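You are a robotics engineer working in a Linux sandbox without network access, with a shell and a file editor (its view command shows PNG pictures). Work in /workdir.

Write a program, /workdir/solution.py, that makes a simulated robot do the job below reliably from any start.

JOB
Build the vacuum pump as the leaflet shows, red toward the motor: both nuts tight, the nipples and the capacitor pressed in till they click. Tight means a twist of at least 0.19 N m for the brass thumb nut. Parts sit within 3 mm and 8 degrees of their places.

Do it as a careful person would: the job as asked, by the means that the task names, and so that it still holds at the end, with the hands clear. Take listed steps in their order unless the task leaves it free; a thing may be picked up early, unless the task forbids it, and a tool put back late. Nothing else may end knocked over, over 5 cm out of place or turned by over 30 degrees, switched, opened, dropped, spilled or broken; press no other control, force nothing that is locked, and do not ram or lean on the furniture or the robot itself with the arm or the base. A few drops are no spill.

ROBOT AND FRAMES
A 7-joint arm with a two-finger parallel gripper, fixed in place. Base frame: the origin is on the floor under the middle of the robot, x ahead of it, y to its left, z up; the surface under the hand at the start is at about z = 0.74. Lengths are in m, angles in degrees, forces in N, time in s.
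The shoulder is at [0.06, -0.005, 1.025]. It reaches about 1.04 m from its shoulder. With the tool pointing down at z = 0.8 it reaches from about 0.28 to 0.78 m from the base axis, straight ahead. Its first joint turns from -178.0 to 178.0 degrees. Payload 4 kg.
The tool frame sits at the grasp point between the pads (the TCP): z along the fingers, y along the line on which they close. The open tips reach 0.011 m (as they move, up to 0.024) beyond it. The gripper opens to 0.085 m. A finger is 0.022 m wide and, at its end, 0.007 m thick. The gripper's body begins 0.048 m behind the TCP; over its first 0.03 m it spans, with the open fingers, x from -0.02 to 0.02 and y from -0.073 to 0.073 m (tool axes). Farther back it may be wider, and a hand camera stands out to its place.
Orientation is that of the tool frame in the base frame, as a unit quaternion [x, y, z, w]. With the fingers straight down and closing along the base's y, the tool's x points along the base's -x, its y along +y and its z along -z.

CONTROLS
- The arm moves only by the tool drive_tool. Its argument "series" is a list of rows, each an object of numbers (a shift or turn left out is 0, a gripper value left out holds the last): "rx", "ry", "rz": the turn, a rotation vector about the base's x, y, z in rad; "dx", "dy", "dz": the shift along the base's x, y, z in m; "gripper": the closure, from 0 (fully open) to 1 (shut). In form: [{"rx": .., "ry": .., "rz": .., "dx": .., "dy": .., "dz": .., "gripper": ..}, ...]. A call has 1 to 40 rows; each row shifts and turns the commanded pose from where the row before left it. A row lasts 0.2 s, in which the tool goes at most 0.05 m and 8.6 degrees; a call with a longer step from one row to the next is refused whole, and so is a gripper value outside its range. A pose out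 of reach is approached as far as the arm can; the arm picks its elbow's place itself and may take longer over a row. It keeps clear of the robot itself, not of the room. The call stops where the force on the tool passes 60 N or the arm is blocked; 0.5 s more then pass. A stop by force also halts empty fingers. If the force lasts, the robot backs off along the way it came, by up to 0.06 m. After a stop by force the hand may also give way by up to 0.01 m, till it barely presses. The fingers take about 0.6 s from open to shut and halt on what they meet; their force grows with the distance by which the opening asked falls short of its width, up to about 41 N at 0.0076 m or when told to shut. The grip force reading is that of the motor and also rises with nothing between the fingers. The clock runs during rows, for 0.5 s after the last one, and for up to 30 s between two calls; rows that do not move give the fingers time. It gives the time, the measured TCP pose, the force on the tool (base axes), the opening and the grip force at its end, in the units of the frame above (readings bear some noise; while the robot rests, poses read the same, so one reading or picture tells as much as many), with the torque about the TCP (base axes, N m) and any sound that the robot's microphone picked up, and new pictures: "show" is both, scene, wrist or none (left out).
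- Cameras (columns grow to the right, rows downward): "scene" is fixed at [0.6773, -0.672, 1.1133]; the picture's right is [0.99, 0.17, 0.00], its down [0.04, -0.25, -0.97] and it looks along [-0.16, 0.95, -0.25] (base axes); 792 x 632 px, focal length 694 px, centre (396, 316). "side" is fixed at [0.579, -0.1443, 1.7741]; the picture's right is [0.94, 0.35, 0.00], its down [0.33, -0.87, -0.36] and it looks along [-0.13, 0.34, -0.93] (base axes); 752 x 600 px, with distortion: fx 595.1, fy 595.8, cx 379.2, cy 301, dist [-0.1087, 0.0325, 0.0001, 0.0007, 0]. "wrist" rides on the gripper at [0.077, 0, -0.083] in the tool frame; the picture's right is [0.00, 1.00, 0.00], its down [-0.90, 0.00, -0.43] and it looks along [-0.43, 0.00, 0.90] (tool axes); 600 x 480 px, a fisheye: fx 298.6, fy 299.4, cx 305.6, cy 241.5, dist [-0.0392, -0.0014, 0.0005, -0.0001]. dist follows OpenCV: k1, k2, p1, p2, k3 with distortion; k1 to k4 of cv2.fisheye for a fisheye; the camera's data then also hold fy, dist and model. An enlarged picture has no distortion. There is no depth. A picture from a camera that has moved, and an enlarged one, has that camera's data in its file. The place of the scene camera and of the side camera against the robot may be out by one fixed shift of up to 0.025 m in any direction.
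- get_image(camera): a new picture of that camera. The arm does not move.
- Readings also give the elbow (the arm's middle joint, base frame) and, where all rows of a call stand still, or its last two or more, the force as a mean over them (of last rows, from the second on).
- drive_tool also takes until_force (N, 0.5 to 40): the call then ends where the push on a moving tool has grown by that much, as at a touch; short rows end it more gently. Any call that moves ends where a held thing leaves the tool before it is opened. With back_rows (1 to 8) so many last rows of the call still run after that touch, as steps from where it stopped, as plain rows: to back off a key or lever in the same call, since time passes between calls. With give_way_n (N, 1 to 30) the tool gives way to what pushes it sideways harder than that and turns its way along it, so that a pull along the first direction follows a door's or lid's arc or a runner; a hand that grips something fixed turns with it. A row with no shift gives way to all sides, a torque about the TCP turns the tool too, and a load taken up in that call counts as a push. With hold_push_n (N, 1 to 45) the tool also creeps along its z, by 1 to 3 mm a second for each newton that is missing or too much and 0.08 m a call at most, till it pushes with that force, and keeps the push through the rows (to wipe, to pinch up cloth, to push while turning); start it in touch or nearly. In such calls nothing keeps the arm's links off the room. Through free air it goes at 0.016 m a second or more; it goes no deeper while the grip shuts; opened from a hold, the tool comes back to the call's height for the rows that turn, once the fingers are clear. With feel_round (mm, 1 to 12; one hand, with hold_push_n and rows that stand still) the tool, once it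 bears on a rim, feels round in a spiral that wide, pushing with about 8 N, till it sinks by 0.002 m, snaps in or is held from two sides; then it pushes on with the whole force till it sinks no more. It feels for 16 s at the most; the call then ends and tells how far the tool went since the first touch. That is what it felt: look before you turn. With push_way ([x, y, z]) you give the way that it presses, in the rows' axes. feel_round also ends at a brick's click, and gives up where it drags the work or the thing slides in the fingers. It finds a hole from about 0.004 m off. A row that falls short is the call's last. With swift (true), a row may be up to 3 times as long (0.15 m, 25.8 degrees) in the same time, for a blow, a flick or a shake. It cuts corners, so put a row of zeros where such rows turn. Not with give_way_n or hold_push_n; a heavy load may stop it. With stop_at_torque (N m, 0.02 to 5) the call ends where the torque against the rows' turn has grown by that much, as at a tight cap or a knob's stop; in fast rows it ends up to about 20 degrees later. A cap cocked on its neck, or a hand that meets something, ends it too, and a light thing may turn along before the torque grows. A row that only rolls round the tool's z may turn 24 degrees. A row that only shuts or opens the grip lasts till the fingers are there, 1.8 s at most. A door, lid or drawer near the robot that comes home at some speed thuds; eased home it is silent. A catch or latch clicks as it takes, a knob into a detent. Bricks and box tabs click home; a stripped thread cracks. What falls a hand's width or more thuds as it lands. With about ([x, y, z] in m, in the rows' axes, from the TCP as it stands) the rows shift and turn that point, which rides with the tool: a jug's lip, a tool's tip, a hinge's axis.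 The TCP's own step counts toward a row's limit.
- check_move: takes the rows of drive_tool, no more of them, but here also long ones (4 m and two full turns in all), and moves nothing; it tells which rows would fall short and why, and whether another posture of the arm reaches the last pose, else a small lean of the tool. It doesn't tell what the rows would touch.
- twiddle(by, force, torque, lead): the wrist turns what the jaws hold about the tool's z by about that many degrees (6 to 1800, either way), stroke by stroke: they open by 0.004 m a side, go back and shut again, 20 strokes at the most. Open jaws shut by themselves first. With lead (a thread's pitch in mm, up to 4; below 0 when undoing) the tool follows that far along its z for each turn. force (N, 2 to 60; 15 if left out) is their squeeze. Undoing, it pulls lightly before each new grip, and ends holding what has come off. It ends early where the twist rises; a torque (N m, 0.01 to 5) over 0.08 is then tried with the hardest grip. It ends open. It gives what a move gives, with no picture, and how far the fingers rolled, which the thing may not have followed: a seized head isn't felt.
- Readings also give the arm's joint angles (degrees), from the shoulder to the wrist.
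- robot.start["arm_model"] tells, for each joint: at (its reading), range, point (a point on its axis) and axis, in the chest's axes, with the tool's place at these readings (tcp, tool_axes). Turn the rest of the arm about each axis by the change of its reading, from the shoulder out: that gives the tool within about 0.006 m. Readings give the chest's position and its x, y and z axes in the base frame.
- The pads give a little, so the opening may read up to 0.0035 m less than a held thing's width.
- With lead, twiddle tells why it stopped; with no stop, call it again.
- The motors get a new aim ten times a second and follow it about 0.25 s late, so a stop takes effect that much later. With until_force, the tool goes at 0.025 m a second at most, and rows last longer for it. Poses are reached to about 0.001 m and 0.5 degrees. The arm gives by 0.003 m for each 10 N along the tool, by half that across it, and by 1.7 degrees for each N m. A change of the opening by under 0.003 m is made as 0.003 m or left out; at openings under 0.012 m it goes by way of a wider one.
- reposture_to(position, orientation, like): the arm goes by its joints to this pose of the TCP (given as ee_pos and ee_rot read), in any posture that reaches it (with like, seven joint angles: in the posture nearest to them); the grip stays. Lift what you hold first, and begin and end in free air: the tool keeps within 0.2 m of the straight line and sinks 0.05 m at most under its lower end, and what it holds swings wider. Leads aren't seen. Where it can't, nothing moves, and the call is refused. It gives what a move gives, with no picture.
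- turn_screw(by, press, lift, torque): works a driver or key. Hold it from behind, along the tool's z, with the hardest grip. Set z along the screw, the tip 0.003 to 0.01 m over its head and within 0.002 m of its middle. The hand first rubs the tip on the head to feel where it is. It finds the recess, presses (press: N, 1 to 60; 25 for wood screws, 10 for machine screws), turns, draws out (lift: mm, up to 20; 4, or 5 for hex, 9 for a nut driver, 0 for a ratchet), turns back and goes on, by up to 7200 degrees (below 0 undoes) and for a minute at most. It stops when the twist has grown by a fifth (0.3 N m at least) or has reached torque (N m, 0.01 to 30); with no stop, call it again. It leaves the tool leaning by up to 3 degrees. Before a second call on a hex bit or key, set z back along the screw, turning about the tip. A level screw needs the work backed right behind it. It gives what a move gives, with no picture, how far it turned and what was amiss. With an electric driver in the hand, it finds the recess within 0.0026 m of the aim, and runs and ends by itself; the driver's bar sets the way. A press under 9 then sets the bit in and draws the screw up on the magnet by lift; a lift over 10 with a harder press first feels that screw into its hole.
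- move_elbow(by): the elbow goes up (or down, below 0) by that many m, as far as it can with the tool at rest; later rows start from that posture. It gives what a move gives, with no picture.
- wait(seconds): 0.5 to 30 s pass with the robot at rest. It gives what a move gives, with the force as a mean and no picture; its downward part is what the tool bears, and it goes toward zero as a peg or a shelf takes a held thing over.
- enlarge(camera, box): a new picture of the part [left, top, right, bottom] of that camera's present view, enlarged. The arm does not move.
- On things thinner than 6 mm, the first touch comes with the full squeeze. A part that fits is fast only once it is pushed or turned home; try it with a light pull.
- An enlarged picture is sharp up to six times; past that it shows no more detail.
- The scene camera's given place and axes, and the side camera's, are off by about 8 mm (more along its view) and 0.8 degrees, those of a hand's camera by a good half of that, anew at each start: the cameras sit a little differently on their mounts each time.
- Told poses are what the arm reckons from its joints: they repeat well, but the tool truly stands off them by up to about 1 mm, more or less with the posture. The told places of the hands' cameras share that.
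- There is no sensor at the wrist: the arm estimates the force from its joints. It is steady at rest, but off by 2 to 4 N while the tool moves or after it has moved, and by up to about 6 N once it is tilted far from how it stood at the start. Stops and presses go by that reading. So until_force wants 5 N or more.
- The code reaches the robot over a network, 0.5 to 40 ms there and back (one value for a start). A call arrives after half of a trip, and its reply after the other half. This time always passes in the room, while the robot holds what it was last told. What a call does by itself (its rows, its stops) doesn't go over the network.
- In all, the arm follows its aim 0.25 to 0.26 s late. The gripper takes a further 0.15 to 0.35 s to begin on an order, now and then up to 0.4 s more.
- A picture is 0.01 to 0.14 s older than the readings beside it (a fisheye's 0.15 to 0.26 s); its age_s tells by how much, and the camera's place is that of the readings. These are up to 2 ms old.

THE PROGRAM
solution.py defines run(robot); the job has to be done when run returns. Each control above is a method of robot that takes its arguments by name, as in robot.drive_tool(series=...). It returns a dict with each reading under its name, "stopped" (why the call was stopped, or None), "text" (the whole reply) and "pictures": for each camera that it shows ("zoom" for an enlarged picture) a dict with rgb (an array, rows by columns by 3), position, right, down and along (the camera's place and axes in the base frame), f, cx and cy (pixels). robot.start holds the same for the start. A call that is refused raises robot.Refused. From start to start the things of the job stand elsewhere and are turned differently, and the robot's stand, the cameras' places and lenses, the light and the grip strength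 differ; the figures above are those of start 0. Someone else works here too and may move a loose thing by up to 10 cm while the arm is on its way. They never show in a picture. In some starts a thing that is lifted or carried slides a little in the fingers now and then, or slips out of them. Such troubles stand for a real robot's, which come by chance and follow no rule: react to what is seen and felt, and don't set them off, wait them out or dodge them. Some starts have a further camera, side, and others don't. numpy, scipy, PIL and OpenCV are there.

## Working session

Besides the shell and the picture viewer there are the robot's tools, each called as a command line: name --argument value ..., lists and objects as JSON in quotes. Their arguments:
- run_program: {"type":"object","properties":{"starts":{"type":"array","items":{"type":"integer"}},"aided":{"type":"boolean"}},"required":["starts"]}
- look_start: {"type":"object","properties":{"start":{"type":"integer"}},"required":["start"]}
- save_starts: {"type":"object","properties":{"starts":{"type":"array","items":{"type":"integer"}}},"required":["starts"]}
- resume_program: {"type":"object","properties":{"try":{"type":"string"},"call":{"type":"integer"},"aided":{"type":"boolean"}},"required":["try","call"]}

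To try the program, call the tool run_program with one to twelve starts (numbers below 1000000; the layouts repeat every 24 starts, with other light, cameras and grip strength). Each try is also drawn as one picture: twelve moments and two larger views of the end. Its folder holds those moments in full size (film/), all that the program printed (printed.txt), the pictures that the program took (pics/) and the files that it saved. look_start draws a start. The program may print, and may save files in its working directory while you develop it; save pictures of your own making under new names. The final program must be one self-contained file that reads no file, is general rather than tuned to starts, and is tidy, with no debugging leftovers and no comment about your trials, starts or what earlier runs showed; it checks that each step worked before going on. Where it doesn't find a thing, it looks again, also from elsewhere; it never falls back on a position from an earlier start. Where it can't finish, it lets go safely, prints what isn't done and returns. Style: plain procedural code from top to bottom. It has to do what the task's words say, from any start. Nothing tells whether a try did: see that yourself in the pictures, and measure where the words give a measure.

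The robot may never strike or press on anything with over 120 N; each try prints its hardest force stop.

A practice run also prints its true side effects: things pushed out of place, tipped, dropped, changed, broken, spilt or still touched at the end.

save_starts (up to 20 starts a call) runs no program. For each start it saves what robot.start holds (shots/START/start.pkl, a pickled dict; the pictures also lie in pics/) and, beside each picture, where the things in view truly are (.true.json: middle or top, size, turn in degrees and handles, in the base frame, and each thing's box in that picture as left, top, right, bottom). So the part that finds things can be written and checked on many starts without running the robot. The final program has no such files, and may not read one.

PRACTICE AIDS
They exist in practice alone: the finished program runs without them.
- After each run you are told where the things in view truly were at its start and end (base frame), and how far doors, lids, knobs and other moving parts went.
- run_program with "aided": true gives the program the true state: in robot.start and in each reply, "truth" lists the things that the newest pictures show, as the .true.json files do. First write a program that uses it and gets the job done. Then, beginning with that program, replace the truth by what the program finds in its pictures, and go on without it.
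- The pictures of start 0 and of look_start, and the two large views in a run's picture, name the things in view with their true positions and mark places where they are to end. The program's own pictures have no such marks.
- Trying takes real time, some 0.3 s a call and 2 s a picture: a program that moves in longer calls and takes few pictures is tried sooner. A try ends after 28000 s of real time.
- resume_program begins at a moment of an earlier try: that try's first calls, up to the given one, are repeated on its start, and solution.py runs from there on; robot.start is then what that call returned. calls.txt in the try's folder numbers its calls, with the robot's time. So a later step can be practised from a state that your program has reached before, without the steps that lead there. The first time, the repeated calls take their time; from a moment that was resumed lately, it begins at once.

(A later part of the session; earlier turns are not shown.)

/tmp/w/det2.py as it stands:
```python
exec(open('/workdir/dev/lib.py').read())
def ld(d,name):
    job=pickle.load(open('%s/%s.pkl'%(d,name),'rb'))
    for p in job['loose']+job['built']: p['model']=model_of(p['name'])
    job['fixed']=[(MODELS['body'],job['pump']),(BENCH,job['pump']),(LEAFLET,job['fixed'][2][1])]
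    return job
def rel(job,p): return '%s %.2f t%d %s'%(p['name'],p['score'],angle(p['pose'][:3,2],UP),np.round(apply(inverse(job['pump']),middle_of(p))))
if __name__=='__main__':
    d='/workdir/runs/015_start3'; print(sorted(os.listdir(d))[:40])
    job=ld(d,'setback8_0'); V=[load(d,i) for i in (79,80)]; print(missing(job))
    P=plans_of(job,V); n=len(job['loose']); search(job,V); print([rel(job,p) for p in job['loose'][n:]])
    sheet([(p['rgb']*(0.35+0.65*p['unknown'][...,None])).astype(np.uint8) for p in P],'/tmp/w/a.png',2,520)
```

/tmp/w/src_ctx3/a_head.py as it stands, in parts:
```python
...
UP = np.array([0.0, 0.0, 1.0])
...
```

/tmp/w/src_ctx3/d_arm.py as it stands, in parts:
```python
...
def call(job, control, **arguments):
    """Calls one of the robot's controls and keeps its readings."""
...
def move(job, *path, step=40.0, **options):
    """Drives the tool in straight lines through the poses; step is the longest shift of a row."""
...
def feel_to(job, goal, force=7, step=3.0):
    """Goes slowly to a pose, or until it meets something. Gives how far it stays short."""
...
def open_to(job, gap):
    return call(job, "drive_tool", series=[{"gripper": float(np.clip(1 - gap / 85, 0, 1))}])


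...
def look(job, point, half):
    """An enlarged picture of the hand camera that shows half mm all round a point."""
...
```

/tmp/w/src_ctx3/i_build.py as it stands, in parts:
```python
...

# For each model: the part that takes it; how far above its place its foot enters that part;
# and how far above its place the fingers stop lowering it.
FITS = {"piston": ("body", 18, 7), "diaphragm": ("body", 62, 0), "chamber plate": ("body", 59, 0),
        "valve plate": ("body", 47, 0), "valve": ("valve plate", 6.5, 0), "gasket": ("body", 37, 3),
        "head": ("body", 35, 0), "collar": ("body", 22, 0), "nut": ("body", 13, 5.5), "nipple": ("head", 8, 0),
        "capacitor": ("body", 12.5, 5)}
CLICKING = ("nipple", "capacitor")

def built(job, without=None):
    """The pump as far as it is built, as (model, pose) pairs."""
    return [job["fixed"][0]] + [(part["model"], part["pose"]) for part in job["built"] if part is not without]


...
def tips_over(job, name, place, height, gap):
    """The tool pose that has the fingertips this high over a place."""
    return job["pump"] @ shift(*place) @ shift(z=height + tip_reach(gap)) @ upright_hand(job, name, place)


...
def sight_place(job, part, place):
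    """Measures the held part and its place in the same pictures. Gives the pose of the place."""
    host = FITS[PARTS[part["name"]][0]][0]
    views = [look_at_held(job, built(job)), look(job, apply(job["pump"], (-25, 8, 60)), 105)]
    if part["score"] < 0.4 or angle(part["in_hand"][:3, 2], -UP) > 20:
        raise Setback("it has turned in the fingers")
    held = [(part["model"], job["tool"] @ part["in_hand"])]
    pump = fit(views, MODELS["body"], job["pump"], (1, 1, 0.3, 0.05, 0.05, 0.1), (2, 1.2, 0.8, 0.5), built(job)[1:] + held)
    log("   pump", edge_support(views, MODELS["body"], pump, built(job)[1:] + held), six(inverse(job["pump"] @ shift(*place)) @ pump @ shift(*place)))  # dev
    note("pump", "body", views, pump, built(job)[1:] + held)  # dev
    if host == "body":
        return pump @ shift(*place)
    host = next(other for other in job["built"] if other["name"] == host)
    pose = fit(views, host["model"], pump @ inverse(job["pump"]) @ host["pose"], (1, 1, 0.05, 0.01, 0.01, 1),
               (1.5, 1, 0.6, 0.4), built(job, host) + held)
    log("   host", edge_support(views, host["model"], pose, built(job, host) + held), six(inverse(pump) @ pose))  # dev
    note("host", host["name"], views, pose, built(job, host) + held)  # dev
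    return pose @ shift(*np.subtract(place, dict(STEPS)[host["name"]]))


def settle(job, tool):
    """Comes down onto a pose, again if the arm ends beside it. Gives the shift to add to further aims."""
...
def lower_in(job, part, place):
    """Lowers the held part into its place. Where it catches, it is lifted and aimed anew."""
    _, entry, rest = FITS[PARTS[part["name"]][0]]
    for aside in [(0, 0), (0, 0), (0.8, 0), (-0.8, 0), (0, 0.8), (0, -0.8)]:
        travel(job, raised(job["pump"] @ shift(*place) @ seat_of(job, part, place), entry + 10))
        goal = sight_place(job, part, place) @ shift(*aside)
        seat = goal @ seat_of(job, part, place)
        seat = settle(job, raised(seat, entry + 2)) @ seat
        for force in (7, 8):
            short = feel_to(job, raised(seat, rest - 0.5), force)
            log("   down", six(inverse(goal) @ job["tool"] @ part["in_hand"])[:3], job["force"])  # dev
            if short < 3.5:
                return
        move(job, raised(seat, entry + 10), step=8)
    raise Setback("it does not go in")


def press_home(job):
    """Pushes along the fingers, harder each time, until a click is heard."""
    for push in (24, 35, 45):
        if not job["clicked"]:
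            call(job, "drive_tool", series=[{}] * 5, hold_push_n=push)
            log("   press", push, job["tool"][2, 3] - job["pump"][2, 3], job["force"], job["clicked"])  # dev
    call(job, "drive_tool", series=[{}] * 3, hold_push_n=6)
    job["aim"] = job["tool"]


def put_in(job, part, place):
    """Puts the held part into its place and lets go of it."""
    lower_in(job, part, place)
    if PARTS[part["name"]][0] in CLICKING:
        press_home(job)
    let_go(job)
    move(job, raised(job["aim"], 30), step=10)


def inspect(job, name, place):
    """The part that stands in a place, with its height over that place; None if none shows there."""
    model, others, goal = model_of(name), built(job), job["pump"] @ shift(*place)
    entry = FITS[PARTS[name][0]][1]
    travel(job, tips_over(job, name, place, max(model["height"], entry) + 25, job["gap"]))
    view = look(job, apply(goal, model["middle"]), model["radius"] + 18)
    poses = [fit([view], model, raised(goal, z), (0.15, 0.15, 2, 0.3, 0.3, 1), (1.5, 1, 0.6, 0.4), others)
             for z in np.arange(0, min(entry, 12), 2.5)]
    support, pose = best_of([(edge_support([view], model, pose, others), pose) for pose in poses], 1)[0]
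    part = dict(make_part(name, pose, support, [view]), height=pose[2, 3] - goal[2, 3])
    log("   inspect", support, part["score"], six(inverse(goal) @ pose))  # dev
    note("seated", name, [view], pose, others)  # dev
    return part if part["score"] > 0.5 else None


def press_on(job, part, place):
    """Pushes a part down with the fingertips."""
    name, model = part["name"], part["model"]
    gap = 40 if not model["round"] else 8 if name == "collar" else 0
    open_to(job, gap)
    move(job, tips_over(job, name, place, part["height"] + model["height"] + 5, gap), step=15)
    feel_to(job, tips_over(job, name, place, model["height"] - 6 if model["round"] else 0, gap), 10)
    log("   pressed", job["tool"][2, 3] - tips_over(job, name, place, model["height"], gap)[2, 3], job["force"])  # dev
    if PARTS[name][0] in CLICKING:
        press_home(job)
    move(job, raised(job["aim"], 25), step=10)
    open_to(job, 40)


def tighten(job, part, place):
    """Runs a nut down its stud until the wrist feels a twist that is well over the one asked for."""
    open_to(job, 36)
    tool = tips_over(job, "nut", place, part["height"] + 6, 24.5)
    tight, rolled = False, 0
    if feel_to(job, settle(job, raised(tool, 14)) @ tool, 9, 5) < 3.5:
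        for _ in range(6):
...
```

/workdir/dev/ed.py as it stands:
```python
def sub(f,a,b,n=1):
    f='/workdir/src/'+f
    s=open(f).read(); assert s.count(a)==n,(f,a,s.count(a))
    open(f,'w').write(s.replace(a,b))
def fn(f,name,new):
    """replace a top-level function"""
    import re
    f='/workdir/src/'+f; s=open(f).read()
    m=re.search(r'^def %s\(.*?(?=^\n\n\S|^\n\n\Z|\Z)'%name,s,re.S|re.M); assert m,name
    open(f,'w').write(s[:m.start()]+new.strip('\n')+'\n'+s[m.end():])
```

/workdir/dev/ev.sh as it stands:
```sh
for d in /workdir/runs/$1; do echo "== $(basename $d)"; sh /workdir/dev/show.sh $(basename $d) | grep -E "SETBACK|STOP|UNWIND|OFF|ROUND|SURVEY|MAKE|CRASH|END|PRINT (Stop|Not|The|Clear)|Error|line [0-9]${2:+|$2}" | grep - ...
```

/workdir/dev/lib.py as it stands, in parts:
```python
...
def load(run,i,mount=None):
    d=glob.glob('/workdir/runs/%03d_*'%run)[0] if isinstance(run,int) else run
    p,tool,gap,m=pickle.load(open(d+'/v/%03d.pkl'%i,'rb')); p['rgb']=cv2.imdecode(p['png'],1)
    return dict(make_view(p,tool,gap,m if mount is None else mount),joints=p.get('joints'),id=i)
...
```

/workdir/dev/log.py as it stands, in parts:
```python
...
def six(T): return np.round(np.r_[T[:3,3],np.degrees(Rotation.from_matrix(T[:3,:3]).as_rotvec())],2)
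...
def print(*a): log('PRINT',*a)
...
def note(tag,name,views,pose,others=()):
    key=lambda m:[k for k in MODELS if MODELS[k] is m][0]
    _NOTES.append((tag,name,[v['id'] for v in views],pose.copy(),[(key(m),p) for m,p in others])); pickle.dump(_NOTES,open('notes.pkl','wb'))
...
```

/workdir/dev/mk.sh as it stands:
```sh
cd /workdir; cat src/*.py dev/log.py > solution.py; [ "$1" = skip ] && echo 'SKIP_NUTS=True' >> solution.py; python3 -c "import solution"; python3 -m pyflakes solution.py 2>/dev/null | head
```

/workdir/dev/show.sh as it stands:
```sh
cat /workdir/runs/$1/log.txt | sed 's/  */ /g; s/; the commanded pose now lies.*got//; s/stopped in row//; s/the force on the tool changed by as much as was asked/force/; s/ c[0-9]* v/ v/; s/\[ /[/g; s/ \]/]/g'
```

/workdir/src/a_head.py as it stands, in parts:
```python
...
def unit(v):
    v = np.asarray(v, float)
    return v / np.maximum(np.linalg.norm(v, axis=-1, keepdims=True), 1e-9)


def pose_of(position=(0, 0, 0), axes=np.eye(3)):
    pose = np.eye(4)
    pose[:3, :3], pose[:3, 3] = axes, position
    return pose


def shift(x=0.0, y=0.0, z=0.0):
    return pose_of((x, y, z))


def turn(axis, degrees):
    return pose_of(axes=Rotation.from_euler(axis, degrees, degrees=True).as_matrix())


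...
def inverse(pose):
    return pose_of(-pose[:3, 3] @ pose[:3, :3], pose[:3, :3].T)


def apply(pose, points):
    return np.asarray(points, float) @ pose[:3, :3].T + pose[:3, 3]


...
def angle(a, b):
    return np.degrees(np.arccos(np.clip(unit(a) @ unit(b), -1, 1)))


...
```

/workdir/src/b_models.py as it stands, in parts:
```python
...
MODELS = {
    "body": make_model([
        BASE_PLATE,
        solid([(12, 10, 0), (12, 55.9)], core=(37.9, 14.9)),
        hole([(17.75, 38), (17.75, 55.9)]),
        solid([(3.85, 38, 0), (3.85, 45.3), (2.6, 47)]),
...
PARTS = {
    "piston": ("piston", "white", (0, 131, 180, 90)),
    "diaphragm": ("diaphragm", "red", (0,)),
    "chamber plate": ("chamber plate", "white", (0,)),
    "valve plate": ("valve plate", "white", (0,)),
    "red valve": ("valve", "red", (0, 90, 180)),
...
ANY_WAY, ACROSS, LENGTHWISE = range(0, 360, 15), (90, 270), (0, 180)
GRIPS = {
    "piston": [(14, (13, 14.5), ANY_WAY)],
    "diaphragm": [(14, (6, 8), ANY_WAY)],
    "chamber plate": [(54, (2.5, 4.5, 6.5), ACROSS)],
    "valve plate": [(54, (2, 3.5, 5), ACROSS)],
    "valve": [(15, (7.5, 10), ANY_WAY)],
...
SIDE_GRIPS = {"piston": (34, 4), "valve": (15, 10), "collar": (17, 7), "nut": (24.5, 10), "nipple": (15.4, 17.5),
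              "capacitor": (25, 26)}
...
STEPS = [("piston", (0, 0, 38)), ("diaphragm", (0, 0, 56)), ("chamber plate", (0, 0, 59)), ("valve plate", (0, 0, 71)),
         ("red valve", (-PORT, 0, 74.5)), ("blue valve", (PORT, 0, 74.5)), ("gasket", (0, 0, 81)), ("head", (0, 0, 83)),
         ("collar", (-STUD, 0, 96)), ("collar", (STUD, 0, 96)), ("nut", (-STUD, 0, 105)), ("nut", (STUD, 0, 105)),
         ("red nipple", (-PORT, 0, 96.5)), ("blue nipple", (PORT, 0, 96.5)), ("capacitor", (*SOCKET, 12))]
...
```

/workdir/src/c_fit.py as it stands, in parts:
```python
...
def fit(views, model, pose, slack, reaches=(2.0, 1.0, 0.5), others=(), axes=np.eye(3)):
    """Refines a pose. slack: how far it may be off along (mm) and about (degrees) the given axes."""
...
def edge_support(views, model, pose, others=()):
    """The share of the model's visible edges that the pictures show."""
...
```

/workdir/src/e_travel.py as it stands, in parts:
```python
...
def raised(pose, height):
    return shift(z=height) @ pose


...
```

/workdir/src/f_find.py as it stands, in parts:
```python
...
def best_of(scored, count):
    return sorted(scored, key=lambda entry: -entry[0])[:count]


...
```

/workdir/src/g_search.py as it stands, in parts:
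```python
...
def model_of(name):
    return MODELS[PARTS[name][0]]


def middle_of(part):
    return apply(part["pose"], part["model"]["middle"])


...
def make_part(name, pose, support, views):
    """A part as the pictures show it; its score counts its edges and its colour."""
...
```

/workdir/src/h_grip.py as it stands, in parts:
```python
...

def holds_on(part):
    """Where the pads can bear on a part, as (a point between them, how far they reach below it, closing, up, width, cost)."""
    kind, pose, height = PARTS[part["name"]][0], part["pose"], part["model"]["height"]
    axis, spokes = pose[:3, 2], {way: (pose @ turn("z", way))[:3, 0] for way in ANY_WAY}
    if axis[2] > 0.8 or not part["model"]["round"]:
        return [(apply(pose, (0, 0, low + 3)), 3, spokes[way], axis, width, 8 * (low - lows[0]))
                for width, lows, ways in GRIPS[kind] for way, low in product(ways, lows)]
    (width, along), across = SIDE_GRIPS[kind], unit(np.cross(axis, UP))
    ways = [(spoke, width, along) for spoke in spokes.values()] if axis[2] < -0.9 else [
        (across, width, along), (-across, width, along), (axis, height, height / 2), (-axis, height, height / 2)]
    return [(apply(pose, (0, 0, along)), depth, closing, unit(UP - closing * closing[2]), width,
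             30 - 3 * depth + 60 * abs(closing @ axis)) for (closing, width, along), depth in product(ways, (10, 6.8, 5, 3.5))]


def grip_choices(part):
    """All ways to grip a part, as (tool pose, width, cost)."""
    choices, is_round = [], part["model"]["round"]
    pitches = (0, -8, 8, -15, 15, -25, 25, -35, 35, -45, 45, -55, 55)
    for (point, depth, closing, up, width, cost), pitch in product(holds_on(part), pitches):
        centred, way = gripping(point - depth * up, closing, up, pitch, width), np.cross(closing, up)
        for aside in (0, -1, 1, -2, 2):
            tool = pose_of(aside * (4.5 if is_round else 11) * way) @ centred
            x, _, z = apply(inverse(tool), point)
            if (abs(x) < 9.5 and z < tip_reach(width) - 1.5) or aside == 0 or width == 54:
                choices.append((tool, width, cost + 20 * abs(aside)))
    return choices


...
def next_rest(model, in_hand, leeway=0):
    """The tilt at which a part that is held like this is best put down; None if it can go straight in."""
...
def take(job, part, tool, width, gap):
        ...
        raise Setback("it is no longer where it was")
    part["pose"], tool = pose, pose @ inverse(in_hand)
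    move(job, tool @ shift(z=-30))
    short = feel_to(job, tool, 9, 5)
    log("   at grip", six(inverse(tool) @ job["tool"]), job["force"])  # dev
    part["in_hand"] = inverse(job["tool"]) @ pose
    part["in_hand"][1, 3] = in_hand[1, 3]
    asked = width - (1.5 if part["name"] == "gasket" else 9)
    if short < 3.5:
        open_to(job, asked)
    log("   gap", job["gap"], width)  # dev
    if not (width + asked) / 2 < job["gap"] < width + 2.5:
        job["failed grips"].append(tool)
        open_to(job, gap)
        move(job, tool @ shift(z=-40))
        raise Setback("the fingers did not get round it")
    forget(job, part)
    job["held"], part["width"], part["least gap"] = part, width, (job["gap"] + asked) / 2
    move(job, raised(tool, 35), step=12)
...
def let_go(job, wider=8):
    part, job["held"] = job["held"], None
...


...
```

```bash
cd /workdir && python3 - <<'E'
exec(open('/workdir/dev/ed.py').read())
fn('h_grip.py','holds_on','''
def holds_on(part):
    """Where the pads can bear on a part, as (a point between them, how far they reach below it, closing, up, width, cost)."""
    kind, pose, height = PARTS[part["name"]][0], part["pose"], part["model"]["height"]
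    axis, spokes = pose[:3, 2], {way: (pose @ turn("z", way))[:3, 0] for way in ANY_WAY}
    if axis[2] > 0.8 or not part["model"]["round"]:
        return [(apply(pose, (0, 0, lows[-1] + 2)), lows[-1] + 2 - low, spokes[way], axis, width, 8 * (low - lows[0]))
                for width, lows, ways in GRIPS[kind] for way, low in product(ways, lows)]
    (width, along), across = SIDE_GRIPS[kind], unit(np.cross(axis, UP))
    holds = [(apply(pose, (0, 0, along)), depth, closing, unit(UP - closing * closing[2]), width, 30 - 3 * depth)
             for closing in (spokes.values() if axis[2] < -0.9 else (across, -across)) for depth in (10, 6.8, 5, 3.5)]
    if axis[2] >= -0.9:
        up = np.cross(across, axis)
        holds += [(middle_of(part) + 5 * up, depth, closing, up, height, 105 - 3 * depth)
                  for closing in (axis, -axis) for depth in (11.8, 9, 2)]
    return holds
''')
sub('h_grip.py','pitches = (0, -8, 8,','pitches = (0, -4, 4, -8, 8,')
sub('i_build.py','''# For each model: the part that takes it; how far above its place its foot enters that part;
# and how far above its place the fingers stop lowering it.
FITS = {"piston": ("body", 18, 7), "diaphragm": ("body", 62, 0), "chamber plate": ("body", 59, 0),
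        "valve plate": ("body", 47, 0), "valve": ("valve plate", 6.5, 0), "gasket": ("body", 37, 3),
        "head": ("body", 35, 0), "collar": ("body", 22, 0), "nut": ("body", 13, 5.5), "nipple": ("head", 8, 0),
        "capacitor": ("body", 12.5, 5)}
''','''# For each model: the part that takes it, and three heights over its place: where its foot enters that part,
# below which it may be let go, and down to which the fingers lower it.
FITS = {"piston": ("body", 18, 14.5, 7), "diaphragm": ("body", 62, 3, 0), "chamber plate": ("body", 59, 3, 0),
        "valve plate": ("body", 47, 3, 0), "valve": ("valve plate", 6.5, 3, 0), "gasket": ("body", 37, 6, 3),
        "head": ("body", 35, 3, 0), "collar": ("body", 22, 3, 0), "nut": ("body", 13, 8.5, 5.5),
        "nipple": ("head", 8, 4, 0), "capacitor": ("body", 12.5, 8, 5)}
''')
sub('i_build.py','_, entry, rest = FITS','_, entry, held, rest = FITS')
sub('i_build.py','''            if short < 3.5:
                return
''','''            if rest - 0.5 + short < held:
                return
''')
sub('i_build.py','''angle(part["in_hand"][:3, 2], -UP) > 20:''','''next_rest(part["model"], part["in_hand"], 9) is not None:''')
fn('i_build.py','press_home','''
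def press(job, pushes):
    """Pushes along the fingers with each of these forces, until a click is heard; then eases off."""
    for push in pushes:
        if not job["clicked"]:
            call(job, "drive_tool", series=[{}] * 5, hold_push_n=min(push, 45))
            if push > 45:
                call(job, "drive_tool", series=[{"dz": -0.0001 * (push - 45)}] * 3)
            log("   press", push, job["tool"][2, 3] - job["pump"][2, 3], job["force"], job["clicked"])  # dev
    call(job, "drive_tool", series=[{}] * 3, hold_push_n=6)
    job["aim"] = job["tool"]
''')
fn('i_build.py','put_in','''
def put_in(job, part, place):
    """Puts the held part into its place and lets go of it."""
    lower_in(job, part, place)
    if PARTS[part["name"]][0] in CLICKING:
        press(job, [24])
    let_go(job)
    rise(job, 30)
''')
fn('i_build.py','inspect','''
def inspect(job, name, place):
    """The part that stands in a place, with its height over that place; None if none shows there."""
    model, others, goal = model_of(name), built(job), job["pump"] @ shift(*place)
    entry = FITS[PARTS[name][0]][1]
    travel(job, tips_over(job, name, place, max(model["height"], entry) + 25, job["gap"]))
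    view, axes = look(job, apply(goal, model["middle"]), model["radius"] + 18), job["tool"][:3, :3]
    poses = [fit([view], model, pose_of(aside * axes[:, 1] + z * UP) @ goal, (0.15, 0.7, 2, 1, 0.5, 1), (1.5, 1, 0.6, 0.4), others, axes)
             for z, aside in product(np.arange(0, min(entry, 15), 2), (0, -1, 1))]
    support, pose = best_of([(edge_support([view], model, pose, others), pose) for pose in poses], 1)[0]
    part = dict(make_part(name, pose, support, [view]), height=pose[2, 3] - goal[2, 3])
    log("   inspect", support, part["score"], six(inverse(goal) @ pose))  # dev
    note("seated", name, [view], pose, others)  # dev
    return part if part["score"] > 0.5 else None
''')
fn('i_build.py','press_on','''
def press_on(job, part, place):
    """Pushes a part down with the fingertips. A nipple is pushed by its shoulder and kept straight by its barb."""
    name, model = part["name"], part["model"]
    nipple = model is MODELS["nipple"]
    level, gap = (20, 8) if nipple else (model["height"], 0 if name == "piston" else 7) if model["round"] else (0, 40)
    open_to(job, 24 if nipple else gap)
    settle(job, tips_over(job, name, place, part["height"] + model["height"] + 5, gap))
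    if nipple:
        feel_to(job, raised(job["aim"], -15), 8)
        open_to(job, 0)
    feel_to(job, raised(job["aim"], tips_over(job, name, place, level - 6, gap)[2, 3] - job["tool"][2, 3]), 10)
    log("   pressed", job["tool"][2, 3] - tips_over(job, name, place, level, gap)[2, 3], job["force"], job["gap"])  # dev
    if PARTS[name][0] in CLICKING or name == "piston":
        press(job, [20] if name == "piston" else [34, 45, 53])
    if nipple:
        open_to(job, 24)
    rise(job, 30)
    open_to(job, 40)
''')
sub('i_build.py','''        job["aim"] = job["tool"]
    move(job, raised(job["aim"], 30), step=10)
''','''        job["aim"] = job["tool"]
    rise(job, 30)
''')
E
cat > /tmp/w/t.py <<'E'
__name__='x'; exec(open('/tmp/w/det2.py').read())
import re
travel=lambda *a:None
for run in ['015_start0','015_start1','015_start2','015_start3']:
    d=glob.glob('/workdir/runs/'+run)[0]; N=[n for n in pickle.load(open(d+'/notes.pkl','rb')) if n[0]=='seated']
    steps=[(int(m.group(1)),int(m.group(2))) for m in re.finditer(r'v(\d+)\] STEP (\d+)',open(d+'/log.txt').read())]; o=[]
    for _,name,ids,pose,_ in N:
        k=max(k for v,k in steps if v<ids[0]); job=ld(d,'job%d'%k); v=load(d,ids[0]); job['tool']=v['tool']; look=lambda *a:v
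        log=lambda t,s,sc,x:o.append('%s %.2f %s'%(name[:6],sc,' '.join('%.1f'%u for u in x[1:4])))
        inspect(job,*STEPS[k])
    print(run,' | '.join(o))
E
python3 /tmp/w/t.py
```

```text
015_start0 piston 0.89 0.5 11.8 -0.2 | piston 0.88 0.2 0.3 -2.4 | diaphr 0.94 -0.4 0.8 -0.7 | chambe 0.94 -0.2 0.9 -0.5 | valve  0.94 0.3 0.7 -0.4 | red va 0.94 -0.2 0.8 -0.9 | blue v 0.92 0.3 1.5 -0.8 | gasket 0.89 -0.1 1.1 -0.7 | head 0.85 -0.1 0.8 -0.8 | collar 0.90 -0.2 1.2 -0.3 | collar 0.88 0.4 1.0 -0.3 | nut 0.89 0.1 6.4 -0.7 | nut 0.80 0.3 6.3 0.3 | red ni 0.83 0.8 0.8 0.7 | blue n 0.83 0.9 1.2 0.3 | capaci 0.81 0.2 -0.2 -1.2
015_start1 piston 0.75 -0.1 8.9 -0.0 | piston 0.92 0.3 -0.0 -0.2 | diaphr 0.91 -0.1 0.4 -0.1 | chambe 0.95 -0.2 0.2 0.1 | valve  0.91 -0.1 0.1 0.0 | red va 0.91 -0.6 -0.1 -1.0 | blue v 0.92 0.3 -1.1 0.8 | gasket 0.95 -0.3 0.7 -0.1 | head 0.84 0.3 0.4 0.3 | collar 0.85 0.1 0.6 -0.0 | collar 0.87 -0.4 0.9 0.1 | nut 0.90 0.3 6.4 0.3 | nut 0.90 -0.0 6.4 -0.5 | red ni 0.83 0.8 2.2 -0.5 | red ni 0.83 0.4 2.1 -0.4 | red ni 0.86 1.3 2.3 -0.5 | red ni 0.85 1.1 2.2 -0.4 | red ni 0.86 0.9 2.3 -0.4 | red ni 0.87 1.4 2.3 -0.4 | red ni 0.84 1.3 2.6 -0.4
015_start2 piston 0.75 0.7 9.4 -0.4 | piston 0.90 0.2 0.2 -0.3 | diaphr 0.91 -0.6 0.2 0.1 | chambe 0.95 0.6 0.3 -0.1 | valve  0.93 0.7 0.1 0.1 | red va 0.90 1.1 1.2 -0.4 | red va 0.92 1.4 1.1 -0.3
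015_start3 piston 0.92 0.6 5.0 0.5 | piston 0.92 0.5 0.2 -0.1 | diaphr 0.89 -0.3 1.3 0.4 | chambe 0.94 0.1 0.8 -0.0 | valve  0.93 -0.2 0.8 0.0 | red va 0.94 -0.4 0.5 -1.0 | blue v 0.90 -0.4 -0.2 -0.5 | gasket 0.86 -0.2 1.0 -0.1 | head 0.83 -0.1 1.0 0.1 | collar 0.85 -0.0 1.0 0.0
```

```bash
cd /workdir && sh dev/mk.sh skip; du -sh runs; df -h /workdir | tail -1
```

```text
1.6G	runs
/dev/vda        252G  3.1G   79G   4% /
```

run_program --starts '[1,2,3,5,6,7,8,9]'

```text
start 1: the program ran to its end; ended at 852 s after 623 calls; force stops 0; side effects: none; picture: runs/020_start1/film.png
truly, at the start (base frame, m): piston middle [0.331, 0.208, 0.759], turned 121.0 degrees; diaphragm middle [0.324, 0.434, 0.763], turned 139.0 degrees; chamber plate middle [0.095, 0.516, 0.756], turned -82.0 degrees; valve plate middle [0.421, 0.153, 0.755], turned 41.0 degrees; red valve middle [0.404, 0.235, 0.757], turned -122.0 degrees; blue valve middle [0.314, 0.324, 0.757], turned -88.0 degrees; pump gasket middle [0.349, 0.48, 0.759], turned -45.0 degrees; pump head middle [0.629, 0.207, 0.76], turned -45.0 degrees; steel collar middle [0.641, -0.08, 0.744], turned -82.0 degrees; steel collar middle [0.61, 0.144, 0.754], turned 0.0 degrees; brass thumb nut middle [0.437, 0.074, 0.757], turned 71.0 degrees; brass thumb nut middle [0.545, 0.104, 0.757], turned 75.0 degrees; red hose nipple middle [0.716, 0.101, 0.758], turned -123.0 degrees; blue hose nipple middle [0.487, -0.002, 0.758], turned -50.0 degrees; motor capacitor middle [0.763, 0.131, 0.763], turned -160.0 degrees; pump body middle [0.445, 0.313, 0.809], turned -45.0 degrees
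truly, at the end (base frame, m): piston middle [0.459, 0.278, 0.797], turned 46.0 degrees; diaphragm middle [0.459, 0.278, 0.813], turned -45.0 degrees; chamber plate middle [0.459, 0.278, 0.815], turned 135.0 degrees; valve plate middle [0.46, 0.278, 0.826], turned -45.0 degrees; red valve middle [0.451, 0.286, 0.832], turned 163.0 degrees; blue valve middle [0.468, 0.269, 0.832], turned 168.0 degrees; pump gasket middle [0.459, 0.278, 0.832], turned 135.0 degrees; pump head middle [0.459, 0.278, 0.844], turned -45.0 degrees; steel collar middle [0.487, 0.251, 0.851], turned -97.0 degrees; steel collar middle [0.432, 0.306, 0.851], turned -61.0 degrees; brass thumb nut middle [0.487, 0.25, 0.868], turned 85.0 degrees; brass thumb nut middle [0.431, 0.306, 0.868], turned 19.0 degrees; red hose nipple middle [0.45, 0.287, 0.863], turned -153.0 degrees; blue hose nipple middle [0.468, 0.27, 0.863], turned -152.0 degrees; motor capacitor middle [0.436, 0.374, 0.784], turned -18.0 degrees; pump body middle [0.445, 0.313, 0.809], turned -45.0 degrees

start 2: the program ran to its end; ended at 959 s after 688 calls; force stops 0; side effects: none; picture: runs/020_start2/film.png
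truly, at the start (base frame, m): piston middle [0.423, 0.414, 0.759], turned 131.0 degrees; diaphragm middle [0.221, 0.491, 0.757], turned 178.0 degrees; chamber plate middle [0.449, 0.662, 0.753], turned -112.0 degrees; valve plate middle [0.26, 0.363, 0.755], turned -50.0 degrees; red valve middle [0.421, 0.31, 0.757], turned -123.0 degrees; blue valve middle [0.499, 0.26, 0.757], turned 80.0 degrees; pump gasket middle [0.455, 0.515, 0.759], turned -45.0 degrees; pump head middle [0.757, 0.178, 0.76], turned 140.0 degrees; steel collar middle [0.85, 0.106, 0.754], turned 53.0 degrees; steel collar middle [0.728, 0.083, 0.754], turned -174.0 degrees; brass thumb nut middle [0.567, 0.037, 0.749], turned 75.0 degrees; brass thumb nut middle [0.875, 0.167, 0.757], turned -85.0 degrees; red hose nipple middle [0.687, 0.17, 0.758], turned 61.0 degrees; blue hose nipple middle [0.661, 0.08, 0.758], turned 57.0 degrees; motor capacitor middle [0.787, 0.069, 0.763], turned 133.0 degrees; pump body middle [0.551, 0.349, 0.809], turned -45.0 degrees
truly, at the end (base frame, m): piston middle [0.565, 0.313, 0.797], turned 42.0 degrees; diaphragm middle [0.565, 0.314, 0.813], turned 135.0 degrees; chamber plate middle [0.566, 0.313, 0.815], turned 134.0 degrees; valve plate middle [0.566, 0.313, 0.826], turned 135.0 degrees; red valve middle [0.557, 0.321, 0.832], turned 156.0 degrees; pump gasket middle [0.565, 0.313, 0.832], turned 134.0 degrees; pump head middle [0.566, 0.313, 0.844], turned -45.0 degrees; steel collar middle [0.593, 0.285, 0.851], turned -9.0 degrees; steel collar middle [0.537, 0.341, 0.851], turned 141.0 degrees; brass thumb nut middle [0.538, 0.341, 0.868], turned -7.0 degrees; brass thumb nut middle [0.593, 0.286, 0.868], turned -118.0 degrees; red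 hose nipple middle [0.557, 0.322, 0.863], turned -177.0 degrees; blue hose nipple middle [0.575, 0.305, 0.863], turned -176.0 degrees; motor capacitor middle [0.543, 0.409, 0.784], turned -34.0 degrees; pump body middle [0.551, 0.349, 0.809], turned -45.0 degrees; vacuum pump board middle [0.526, 0.324, 0.749], turned -45.0 degrees

start 3: the program ran to its end; ended at 2039 s after 1559 calls; force stops 0; side effects: none; picture: runs/020_start3/film.png
truly, at the start (base frame, m): piston middle [0.378, 0.299, 0.759], turned 56.0 degrees; diaphragm middle [0.386, 0.494, 0.763], turned -159.0 degrees; chamber plate middle [0.32, 0.6, 0.756], turned 79.0 degrees; valve plate middle [0.272, 0.427, 0.755], turned 126.0 degrees; red valve middle [0.416, 0.14, 0.757], turned 179.0 degrees; blue valve middle [0.397, 0.215, 0.757], turned 40.0 degrees; pump gasket middle [0.42, 0.409, 0.759], turned -45.0 degrees; pump head middle [0.583, 0.01, 0.76], turned 10.0 degrees; steel collar middle [0.45, 0.001, 0.744], turned -143.0 degrees; steel collar middle [0.59, -0.091, 0.754], turned 4.0 degrees; brass thumb nut middle [0.511, 0.09, 0.757], turned -3.0 degrees; brass thumb nut middle [0.651, -0.129, 0.757], turned -62.0 degrees; red hose nipple middle [0.664, -0.072, 0.758], turned 133.0 degrees; blue hose nipple middle [0.715, -0.058, 0.758], turned 122.0 degrees; motor capacitor middle [0.835, 0.058, 0.763], turned -179.0 degrees
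truly, at the end (base frame, m): piston middle [0.53, 0.207, 0.797], turned -33.0 degrees; diaphragm middle [0.529, 0.208, 0.813], turned 135.0 degrees; chamber plate middle [0.529, 0.207, 0.815], turned -45.0 degrees; valve plate middle [0.53, 0.207, 0.826], turned -45.0 degrees; red valve middle [0.521, 0.215, 0.832], turned 118.0 degrees; blue valve middle [0.539, 0.198, 0.832], turned -35.0 degrees; pump gasket middle [0.529, 0.207, 0.832], turned 135.0 degrees; pump head middle [0.53, 0.206, 0.844], turned -45.0 degrees; steel collar middle [0.502, 0.234, 0.851], turned 143.0 degrees; steel collar middle [0.557, 0.179, 0.851], turned -23.0 degrees; brass thumb nut middle [0.502, 0.235, 0.868], turned -63.0 degrees; brass thumb nut middle [0.557, 0.18, 0.868], turned -91.0 degrees; red hose nipple middle [0.521, 0.215, 0.863], turned -92.0 degrees; blue hose nipple middle [0.539, 0.198, 0.863], turned -102.0 degrees; motor capacitor middle [0.622, 0.13, 0.762], turned 14.0 degrees; pump body middle [0.515, 0.242, 0.809], turned -45.0 degrees
truly, parts that move: door lever turns from 0 (shut) to 40 (open) degrees: -0 at the start, -0 to -0 on the way, -0 at the end

start 5: the program did not end by itself; ended at 79 s after 59 calls; force stops 0; side effects: none; picture: runs/020_start5/film.png
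truly, at the start (base frame, m): piston middle [0.516, 0.18, 0.759], turned 125.0 degrees; diaphragm middle [0.442, 0.506, 0.767], turned 121.0 degrees; chamber plate middle [0.247, 0.513, 0.756], turned -101.0 degrees; valve plate middle [0.27, 0.365, 0.755], turned 41.0 degrees; red valve middle [0.413, 0.339, 0.757], turned -69.0 degrees; blue valve middle [0.488, 0.221, 0.757], turned -30.0 degrees; pump gasket middle [0.491, 0.48, 0.759], turned -45.0 degrees; pump head middle [0.77, 0.207, 0.76], turned -45.0 degrees; steel collar middle [0.889, 0.221, 0.744], turned -96.0 degrees; steel collar middle [0.75, 0.122, 0.754], turned -31.0 degrees; brass thumb nut middle [0.38, 0.29, 0.757], turned -112.0 degrees; brass thumb nut middle [0.723, 0.08, 0.757], turned 60.0 degrees; red hose nipple middle [0.723, -0.064, 0.758], turned 99.0 degrees; blue hose nipple middle [0.849, 0.061, 0.758], turned 75.0 degrees; motor capacitor middle [0.878, 0.141, 0.763], turned 138.0 degrees; pump body middle [0.586, 0.313, 0.809], turned -45.0 degrees
truly, at the end (base frame, m): piston middle [0.516, 0.18, 0.759], turned 125.0 degrees; diaphragm middle [0.442, 0.506, 0.767], turned 121.0 degrees; chamber plate middle [0.247, 0.513, 0.756], turned -101.0 degrees; valve plate middle [0.27, 0.365, 0.755], turned 41.0 degrees; red valve middle [0.413, 0.339, 0.757], turned -69.0 degrees; blue valve middle [0.488, 0.221, 0.757], turned -30.0 degrees; pump gasket middle [0.491, 0.48, 0.759], turned -45.0 degrees; pump head middle [0.77, 0.207, 0.76], turned -45.0 degrees; steel collar middle [0.889, 0.221, 0.744], turned -96.0 degrees; steel collar middle [0.75, 0.122, 0.754], turned -31.0 degrees; brass thumb nut middle [0.38, 0.29, 0.757], turned -112.0 degrees; brass thumb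 nut middle [0.723, 0.08, 0.757], turned 60.0 degrees; red hose nipple middle [0.723, -0.064, 0.758], turned 99.0 degrees; blue hose nipple middle [0.849, 0.061, 0.758], turned 75.0 degrees; motor capacitor middle [0.878, 0.141, 0.763], turned 138.0 degrees; blue plug middle [0.933, -0.183, 0.746], turned 135.0 degrees

start 6: the program ran to its end; ended at 852 s after 609 calls; force stops 0; side effects: none; picture: runs/020_start6/film.png
truly, at the start (base frame, m): piston middle [0.304, 0.38, 0.759], turned -75.0 degrees; diaphragm middle [0.232, 0.533, 0.757], turned 105.0 degrees; chamber plate middle [0.122, 0.672, 0.756], turned 110.0 degrees; valve plate middle [0.366, 0.284, 0.755], turned 96.0 degrees; red valve middle [0.38, 0.399, 0.757], turned -42.0 degrees; blue valve middle [0.337, 0.431, 0.757], turned 19.0 degrees; pump gasket middle [0.349, 0.621, 0.759], turned -45.0 degrees; pump head middle [0.629, 0.349, 0.76], turned -45.0 degrees; steel collar middle [0.528, 0.264, 0.754], turned -125.0 degrees; steel collar middle [0.701, 0.238, 0.754], turned -109.0 degrees; brass thumb nut middle [0.509, 0.352, 0.757], turned -72.0 degrees; brass thumb nut middle [0.567, 0.078, 0.757], turned 99.0 degrees; red hose nipple middle [0.613, 0.123, 0.758], turned 143.0 degrees; blue hose nipple middle [0.69, 0.283, 0.758], turned -131.0 degrees; motor capacitor middle [0.626, 0.276, 0.762], turned 55.0 degrees; pump body middle [0.445, 0.455, 0.809], turned -45.0 degrees
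truly, at the end (base frame, m): piston middle [0.459, 0.42, 0.797], turned 1.0 degrees; diaphragm middle [0.459, 0.42, 0.813], turned 135.0 degrees; chamber plate middle [0.46, 0.419, 0.815], turned 135.0 degrees; valve plate middle [0.459, 0.419, 0.826], turned 135.0 degrees; red valve middle [0.45, 0.428, 0.832], turned 78.0 degrees; blue valve middle [0.468, 0.41, 0.832], turned 94.0 degrees; pump gasket middle [0.459, 0.42, 0.832], turned -45.0 degrees; pump head middle [0.459, 0.42, 0.844], turned -45.0 degrees; steel collar middle [0.432, 0.447, 0.851], turned -20.0 degrees; steel collar middle [0.487, 0.392, 0.851], turned 176.0 degrees; brass thumb nut middle [0.431, 0.447, 0.868], turned -85.0 degrees; brass thumb nut middle [0.487, 0.392, 0.868], turned 37.0 degrees; red hose nipple middle [0.45, 0.429, 0.863], turned 12.0 degrees; blue hose nipple middle [0.467, 0.411, 0.863], turned 17.0 degrees; motor capacitor middle [0.436, 0.516, 0.784], turned 167.0 degrees; pump body middle [0.445, 0.455, 0.809], turned -45.0 degrees

start 7: the program did not end by itself; ended at 80 s after 61 calls; force stops 0; side effects: none; picture: runs/020_start7/film.png
truly, at the start (base frame, m): piston middle [0.278, 0.351, 0.759], turned 30.0 degrees; diaphragm middle [0.195, 0.596, 0.761], turned 0.0 degrees; chamber plate middle [0.248, 0.215, 0.754], turned -40.0 degrees; valve plate middle [0.096, 0.424, 0.755], turned 52.0 degrees; red valve middle [0.344, 0.256, 0.757], turned -63.0 degrees; blue valve middle [0.245, 0.317, 0.757], turned 137.0 degrees; pump gasket middle [0.349, 0.479, 0.759], turned -45.0 degrees; pump head middle [0.755, 0.148, 0.76], turned 76.0 degrees; steel collar middle [0.303, 0.147, 0.744], turned -69.0 degrees; steel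 collar middle [0.619, 0.132, 0.754], turned 47.0 degrees; brass thumb nut middle [0.443, 0.155, 0.757], turned 121.0 degrees; brass thumb nut middle [0.537, 0.098, 0.757], turned 120.0 degrees; red hose nipple middle [0.681, 0.06, 0.758], turned 61.0 degrees; blue hose nipple middle [0.547, 0.025, 0.758], turned 114.0 degrees; motor capacitor middle [0.619, 0.011, 0.762], turned 28.0 degrees; pump body middle [0.445, 0.313, 0.809], turned -45.0 degrees
truly, at the end (base frame, m): piston middle [0.278, 0.351, 0.759], turned 30.0 degrees; diaphragm middle [0.195, 0.596, 0.761], turned 0.0 degrees; chamber plate middle [0.248, 0.215, 0.754], turned -40.0 degrees; valve plate middle [0.096, 0.424, 0.755], turned 52.0 degrees; red valve middle [0.344, 0.256, 0.757], turned -63.0 degrees; blue valve middle [0.245, 0.317, 0.757], turned 137.0 degrees; pump gasket middle [0.349, 0.479, 0.759], turned -45.0 degrees; pump head middle [0.755, 0.148, 0.76], turned 76.0 degrees; steel collar middle [0.303, 0.147, 0.744], turned -69.0 degrees; steel collar middle [0.619, 0.132, 0.754], turned 47.0 degrees; brass thumb nut middle [0.443, 0.155, 0.757], turned 121.0 degrees; brass thumb nut middle [0.537, 0.098, 0.757], turned 120.0 degrees; red hose nipple middle [0.681, 0.06, 0.758], turned 61.0 degrees; blue hose nipple middle [0.547, 0.025, 0.758], turned 114.0 degrees; motor capacitor middle [0.619, 0.011, 0.762], turned 28.0 degrees; blue plug middle [0.791, -0.183, 0.746], turned 135.0 degrees

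start 8: the program ran to its end; ended at 2052 s after 1479 calls; force stops 0; side effects: none; picture: runs/020_start8/film.png
truly, at the start (base frame, m): piston middle [0.557, 0.321, 0.759], turned 115.0 degrees; diaphragm middle [0.724, 0.438, 0.756], turned -12.0 degrees; chamber plate middle [0.47, 0.545, 0.756], turned -19.0 degrees; valve plate middle [0.395, 0.417, 0.755], turned 87.0 degrees; red valve middle [0.455, 0.3, 0.757], turned 138.0 degrees; blue valve middle [0.462, 0.126, 0.757], turned -75.0 degrees; pump gasket middle [0.636, 0.342, 0.759], turned -90.0 degrees; pump head middle [0.653, -0.057, 0.76], turned 88.0 degrees; steel collar middle [0.726, 0.155, 0.748], turned -89.0 degrees; steel collar middle [0.483, -0.111, 0.754], turned 14.0 degrees; brass thumb nut middle [0.424, -0.029, 0.757], turned 85.0 degrees; brass thumb nut middle [0.538, -0.154, 0.757], turned 5.0 degrees; red hose nipple middle [0.683, -0.155, 0.758], turned -164.0 degrees; blue hose nipple middle [0.416, -0.148, 0.758], turned 45.0 degrees; motor capacitor middle [0.476, -0.18, 0.762], turned 18.0 degrees; pump body middle [0.586, 0.157, 0.809], turned -90.0 degrees
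truly, at the end (base frame, m): piston middle [0.571, 0.122, 0.797], turned 175.0 degrees; diaphragm middle [0.571, 0.123, 0.813], turned 90.0 degrees; chamber plate middle [0.571, 0.122, 0.815], turned 90.0 degrees; valve plate middle [0.571, 0.123, 0.826], turned 90.0 degrees; red valve middle [0.571, 0.136, 0.832], turned -177.0 degrees; blue valve middle [0.571, 0.111, 0.832], turned -2.0 degrees; pump gasket middle [0.571, 0.122, 0.832], turned -90.0 degrees; pump head middle [0.57, 0.122, 0.844], turned -90.0 degrees; steel collar middle [0.57, 0.162, 0.851], turned -112.0 degrees; steel collar middle [0.57, 0.084, 0.851], turned 110.0 degrees; brass thumb nut middle [0.571, 0.161, 0.868], turned 174.0 degrees; brass thumb nut middle [0.571, 0.083, 0.868], turned 113.0 degrees; red hose nipple middle [0.579, 0.005, 0.758], turned -179.0 degrees; blue hose nipple middle [0.416, -0.148, 0.758], turned -14.0 degrees; motor capacitor middle [0.477, -0.18, 0.763], turned 11.0 degrees; pump body middle [0.586, 0.157, 0.809], turned -90.0 degrees

start 9: the program ran to its end; ended at 27 s after 13 calls; force stops 0; side effects: none; picture: runs/020_start9/film.png
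truly, at the start (base frame, m): piston middle [0.438, 0.377, 0.759], turned -45.0 degrees; diaphragm middle [0.428, 0.527, 0.766], turned 173.0 degrees; chamber plate middle [0.452, 0.19, 0.756], turned -120.0 degrees; valve plate middle [0.267, 0.395, 0.755], turned 39.0 degrees; red valve middle [0.495, 0.279, 0.757], turned -34.0 degrees; blue valve middle [0.439, 0.295, 0.757], turned 28.0 degrees; pump gasket middle [0.491, 0.479, 0.759], turned -45.0 degrees; pump head middle [0.718, -0.062, 0.76], turned -151.0 degrees; steel collar middle [0.609, 0.158, 0.754], turned -156.0 degrees; steel collar middle [0.606, 0.026, 0.754], turned -29.0 degrees; brass thumb nut middle [0.36, 0.295, 0.757], turned -10.0 degrees; brass thumb nut middle [0.703, 0.038, 0.757], turned -33.0 degrees; red hose nipple middle [0.807, 0.004, 0.758], turned 98.0 degrees; blue hose nipple middle [0.781, 0.111, 0.758], turned 85.0 degrees; motor capacitor middle [0.851, 0.076, 0.762], turned 16.0 degrees; pump body middle [0.586, 0.313, 0.809], turned -45.0 degrees
truly, at the end (base frame, m): piston middle [0.438, 0.377, 0.759], turned -45.0 degrees; diaphragm middle [0.428, 0.527, 0.766], turned 173.0 degrees; chamber plate middle [0.452, 0.19, 0.756], turned -120.0 degrees; valve plate middle [0.267, 0.395, 0.755], turned 39.0 degrees; red valve middle [0.495, 0.279, 0.757], turned -34.0 degrees; blue valve middle [0.439, 0.295, 0.757], turned 28.0 degrees; pump gasket middle [0.491, 0.479, 0.759], turned -45.0 degrees; pump head middle [0.718, -0.062, 0.76], turned -151.0 degrees; steel collar middle [0.609, 0.158, 0.754], turned -156.0 degrees; steel collar middle [0.606, 0.026, 0.754], turned -29.0 degrees; brass thumb nut middle [0.36, 0.295, 0.757], turned -10.0 degrees;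 brass thumb nut middle [0.703, 0.038, 0.757], turned -33.0 degrees; red hose nipple middle [0.807, 0.004, 0.758], turned 98.0 degrees; blue hose nipple middle [0.781, 0.111, 0.758], turned 85.0 degrees; motor capacitor middle [0.851, 0.076, 0.762], turned 16.0 degrees
```

```bash
cd /workdir; sh dev/ev.sh '020_start[125679]'; for s in 5 7; do tail -5 runs/020_start$s/printed.txt; tail -2 runs/020_start$s/calls.txt|cut -c1-200; done; cat runs/020_start9/log.txt | cut -c1-300
```

```text
== 020_start1
[79 v24] SURVEY []
[514 v94] STOP  13: the held thing left the tool; the commanded pose is now the measured one | thud [0. -1.3 -0.1]
[514 v94] SETBACK nut it slipped out of the fingers
[526 v96] ROUND []
[852 v141] PRINT The pump is built.
[852 v141] END real 1063
== 020_start2
[75 v24] SURVEY []
[948 v148] SETBACK capacitor it has left its place
[959 v149] PRINT The pump is built.
[959 v149] END real 1287
== 020_start5
== 020_start6
[78 v24] SURVEY []
[763 v128] STOP  4: the held thing left the tool; the commanded pose is now the measured one | None [-1.2 0.7 -1.1]
[763 v128] SETBACK capacitor it slipped out of the fingers
[773 v130] ROUND []
[852 v140] PRINT The pump is built.
[852 v140] END real 1079
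== 020_start7
== 020_start9
[22 v5] PRINT Stopped: the leaflet is nowhere to be seen.
[27 v5] PRINT Not done: piston, diaphragm, chamber plate, valve plate, red valve, blue valve, gasket, head, collar, collar, nut, nut, red nipple, blue nipple, capacitor
[27 v5] END real 15
58 79.0 s enlarge
59 79.1 s enlarge
60 80.1 s enlarge
61 80.1 s enlarge
[22 c2 v5] PRINT Stopped: the leaflet is nowhere to be seen.
[27 c2 v5] PRINT Not done: piston, diaphragm, chamber plate, valve plate, red valve, blue valve, gasket, head, collar, collar, nut, nut, red nipple, blue nipple, capacitor
[27 c2 v5] END real 15
```

```bash
cd /workdir && W=110 sh dev/ev.sh '020_start3' 'STEP 14|capacitor' | head -50;  W=110 sh dev/ev.sh '020_start8' 'STEP 12|red nipple' | head -40
```

```text
== 020_start3
[83 v24] SURVEY []
[750 v122] STEP 14 capacitor
[757 v124] close capacitor 0.93 90
[757 v124] take capacitor [321. 110. 13.] tilt 90 slant 15 (45, 57)
[788 v128] close capacitor 0.85 90
[788 v128] take capacitor [118. 28. 12.] tilt 90 slant 0 (25, 37)
[815 v132] close capacitor 0.96 90
[815 v132] take capacitor [120. 11. 12.] tilt 90 slant 0 (25, 37)
[841 v136] close capacitor 0.9 90
[841 v136] take capacitor [120. 11. 12.] tilt 90 slant 0 (25, 37)
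[867 v140] close capacitor 0.72 89
[867 v140] take capacitor [120. 11. 13.] tilt 89 slant 0 (25, 37)
[912 v144] close capacitor 0.91 90
[912 v144] take capacitor [119. 9. 12.] tilt 90 slant 0 (25, 37)
[930 v146] SETBACK capacitor it could not be set upright
[930 v146] PRINT capacitor: it could not be set upright
[939 v148] close capacitor 0.89 90
[939 v148] take capacitor [120. 10. 12.] tilt 90 slant 0 (25, 37)
[964 v152] close capacitor 0.96 90
[964 v152] take capacitor [119. 10. 12.] tilt 90 slant 0 (25, 37)
[990 v156] close capacitor 0.94 90
[990 v156] take capacitor [120. 11. 12.] tilt 90 slant 0 (25, 37)
[1016 v160] close capacitor 0.89 90
[1016 v160] take capacitor [120. 10. 12.] tilt 90 slant 0 (25, 37)
[1041 v164] close capacitor 0.91 90
[1041 v164] take capacitor [119. 11. 12.] tilt 90 slant 0 (25, 37)
[1067 v168] close capacitor 0.88 90
[1067 v168] take capacitor [120. 10. 12.] tilt 90 slant 0 (25, 37)
[1084 v170] SETBACK capacitor it could not be set upright
[1084 v170] PRINT capacitor: it could not be set upright
[1093 v172] close capacitor 0.94 90
[1093 v172] take capacitor [121. 10. 12.] tilt 90 slant 0 (25, 37)
[1118 v176] close capacitor 0.95 90
[1118 v176] take capacitor [120. 11. 12.] tilt 90 slant 0 (25, 37)
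[1144 v180] close capacitor 0.94 90
[1144 v180] take capacitor [120. 10. 12.] tilt 90 slant 0 (25, 37)
[1169 v184] close capacitor 0.88 90
[1169 v184] take capacitor [121. 10. 12.] tilt 90 slant 0 (25, 37)
[1195 v188] close capacitor 0.9 90
[1195 v188] take capacitor [121. 10. 12.] tilt 90 slant 0 (25, 37)
[1221 v192] close capacitor 0.8 90
[1221 v192] take capacitor [120. 11. 12.] tilt 90 slant 0 (25, 37)
[1250 v194] SETBACK capacitor it could not be set upright
[1250 v194] PRINT capacitor: it could not be set upright
[1259 v196] close capacitor 0.87 90
[1259 v196] take capacitor [120. 11. 12.] tilt 90 slant 0 (25, 37)
[1284 v200] close capacitor 0.95 90
[1284 v200] take capacitor [120. 10. 12.] tilt 90 slant 0 (25, 37)
[1311 v204] close capacitor 0.9 90
== 020_start8
[82 v24] SURVEY []
[464 v80] SETBACK collar the fingers did not get round it
[627 v108] STEP 12 red nipple
[637 v110] close red nipple 0.9 90
[637 v110] take red nipple [276. 112. 8.] tilt 90 slant 0 (15.4, 27.4)
[668 v114] close red nipple 0.92 90
[668 v114] take red nipple [120. 50. 8.] tilt 90 slant 0 (15.4, 27.4)
[700 v118] close red nipple 0.87 90
[700 v118] take red nipple [120. 30. 8.] tilt 90 slant 0 (15.4, 27.4)
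[728 v122] close red nipple 0.85 90
[728 v122] take red nipple [121. 29. 8.] tilt 90 slant 0 (15.4, 27.4)
[756 v126] close red nipple 0.87 90
[756 v126] take red nipple [120. 10. 8.] tilt 90 slant 0 (15.4, 27.4)
[784 v130] close red nipple 0.87 90
[784 v130] take red nipple [120. 9. 8.] tilt 90 slant 0 (15.4, 27.4)
[805 v132] SETBACK red nipple it could not be set upright
[805 v132] PRINT red nipple: it could not be set upright
[813 v134] close red nipple 0.89 90
[813 v134] take red nipple [121. 11. 8.] tilt 90 slant 0 (15.4, 27.4)
[841 v138] close red nipple 0.86 90
[841 v138] take red nipple [120. 10. 8.] tilt 90 slant 0 (15.4, 27.4)
[870 v142] close red nipple 0.86 90
[870 v142] take red nipple [120. 11. 8.] tilt 90 slant 0 (15.4, 27.4)
[898 v146] close red nipple 0.86 90
[898 v146] take red nipple [119. 9. 8.] tilt 90 slant 0 (15.4, 27.4)
[927 v150] close red nipple 0.87 90
[927 v150] take red nipple [120. 10. 8.] tilt 90 slant 0 (15.4, 27.4)
[957 v154] close red nipple 0.86 90
[957 v154] take red nipple [119. 11. 8.] tilt 90 slant 0 (15.4, 27.4)
[978 v156] SETBACK red nipple it could not be set upright
[978 v156] PRINT red nipple: it could not be set upright
[985 v158] close red nipple 0.88 90
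[985 v158] take red nipple [120. 10. 8.] tilt 90 slant 0 (15.4, 27.4)
[1013 v162] close red nipple 0.85 90
[1013 v162] take red nipple [120. 10. 8.] tilt 90 slant 0 (15.4, 27.4)
[1044 v166] close red nipple 0.88 90
[1044 v166] take red nipple [121. 10. 8.] tilt 90 slant 0 (15.4, 27.4)
[1072 v170] close red nipple 0.77 90
[1072 v170] take red nipple [120. 11. 8.] tilt 90 slant 0 (15.4, 27.4)
```

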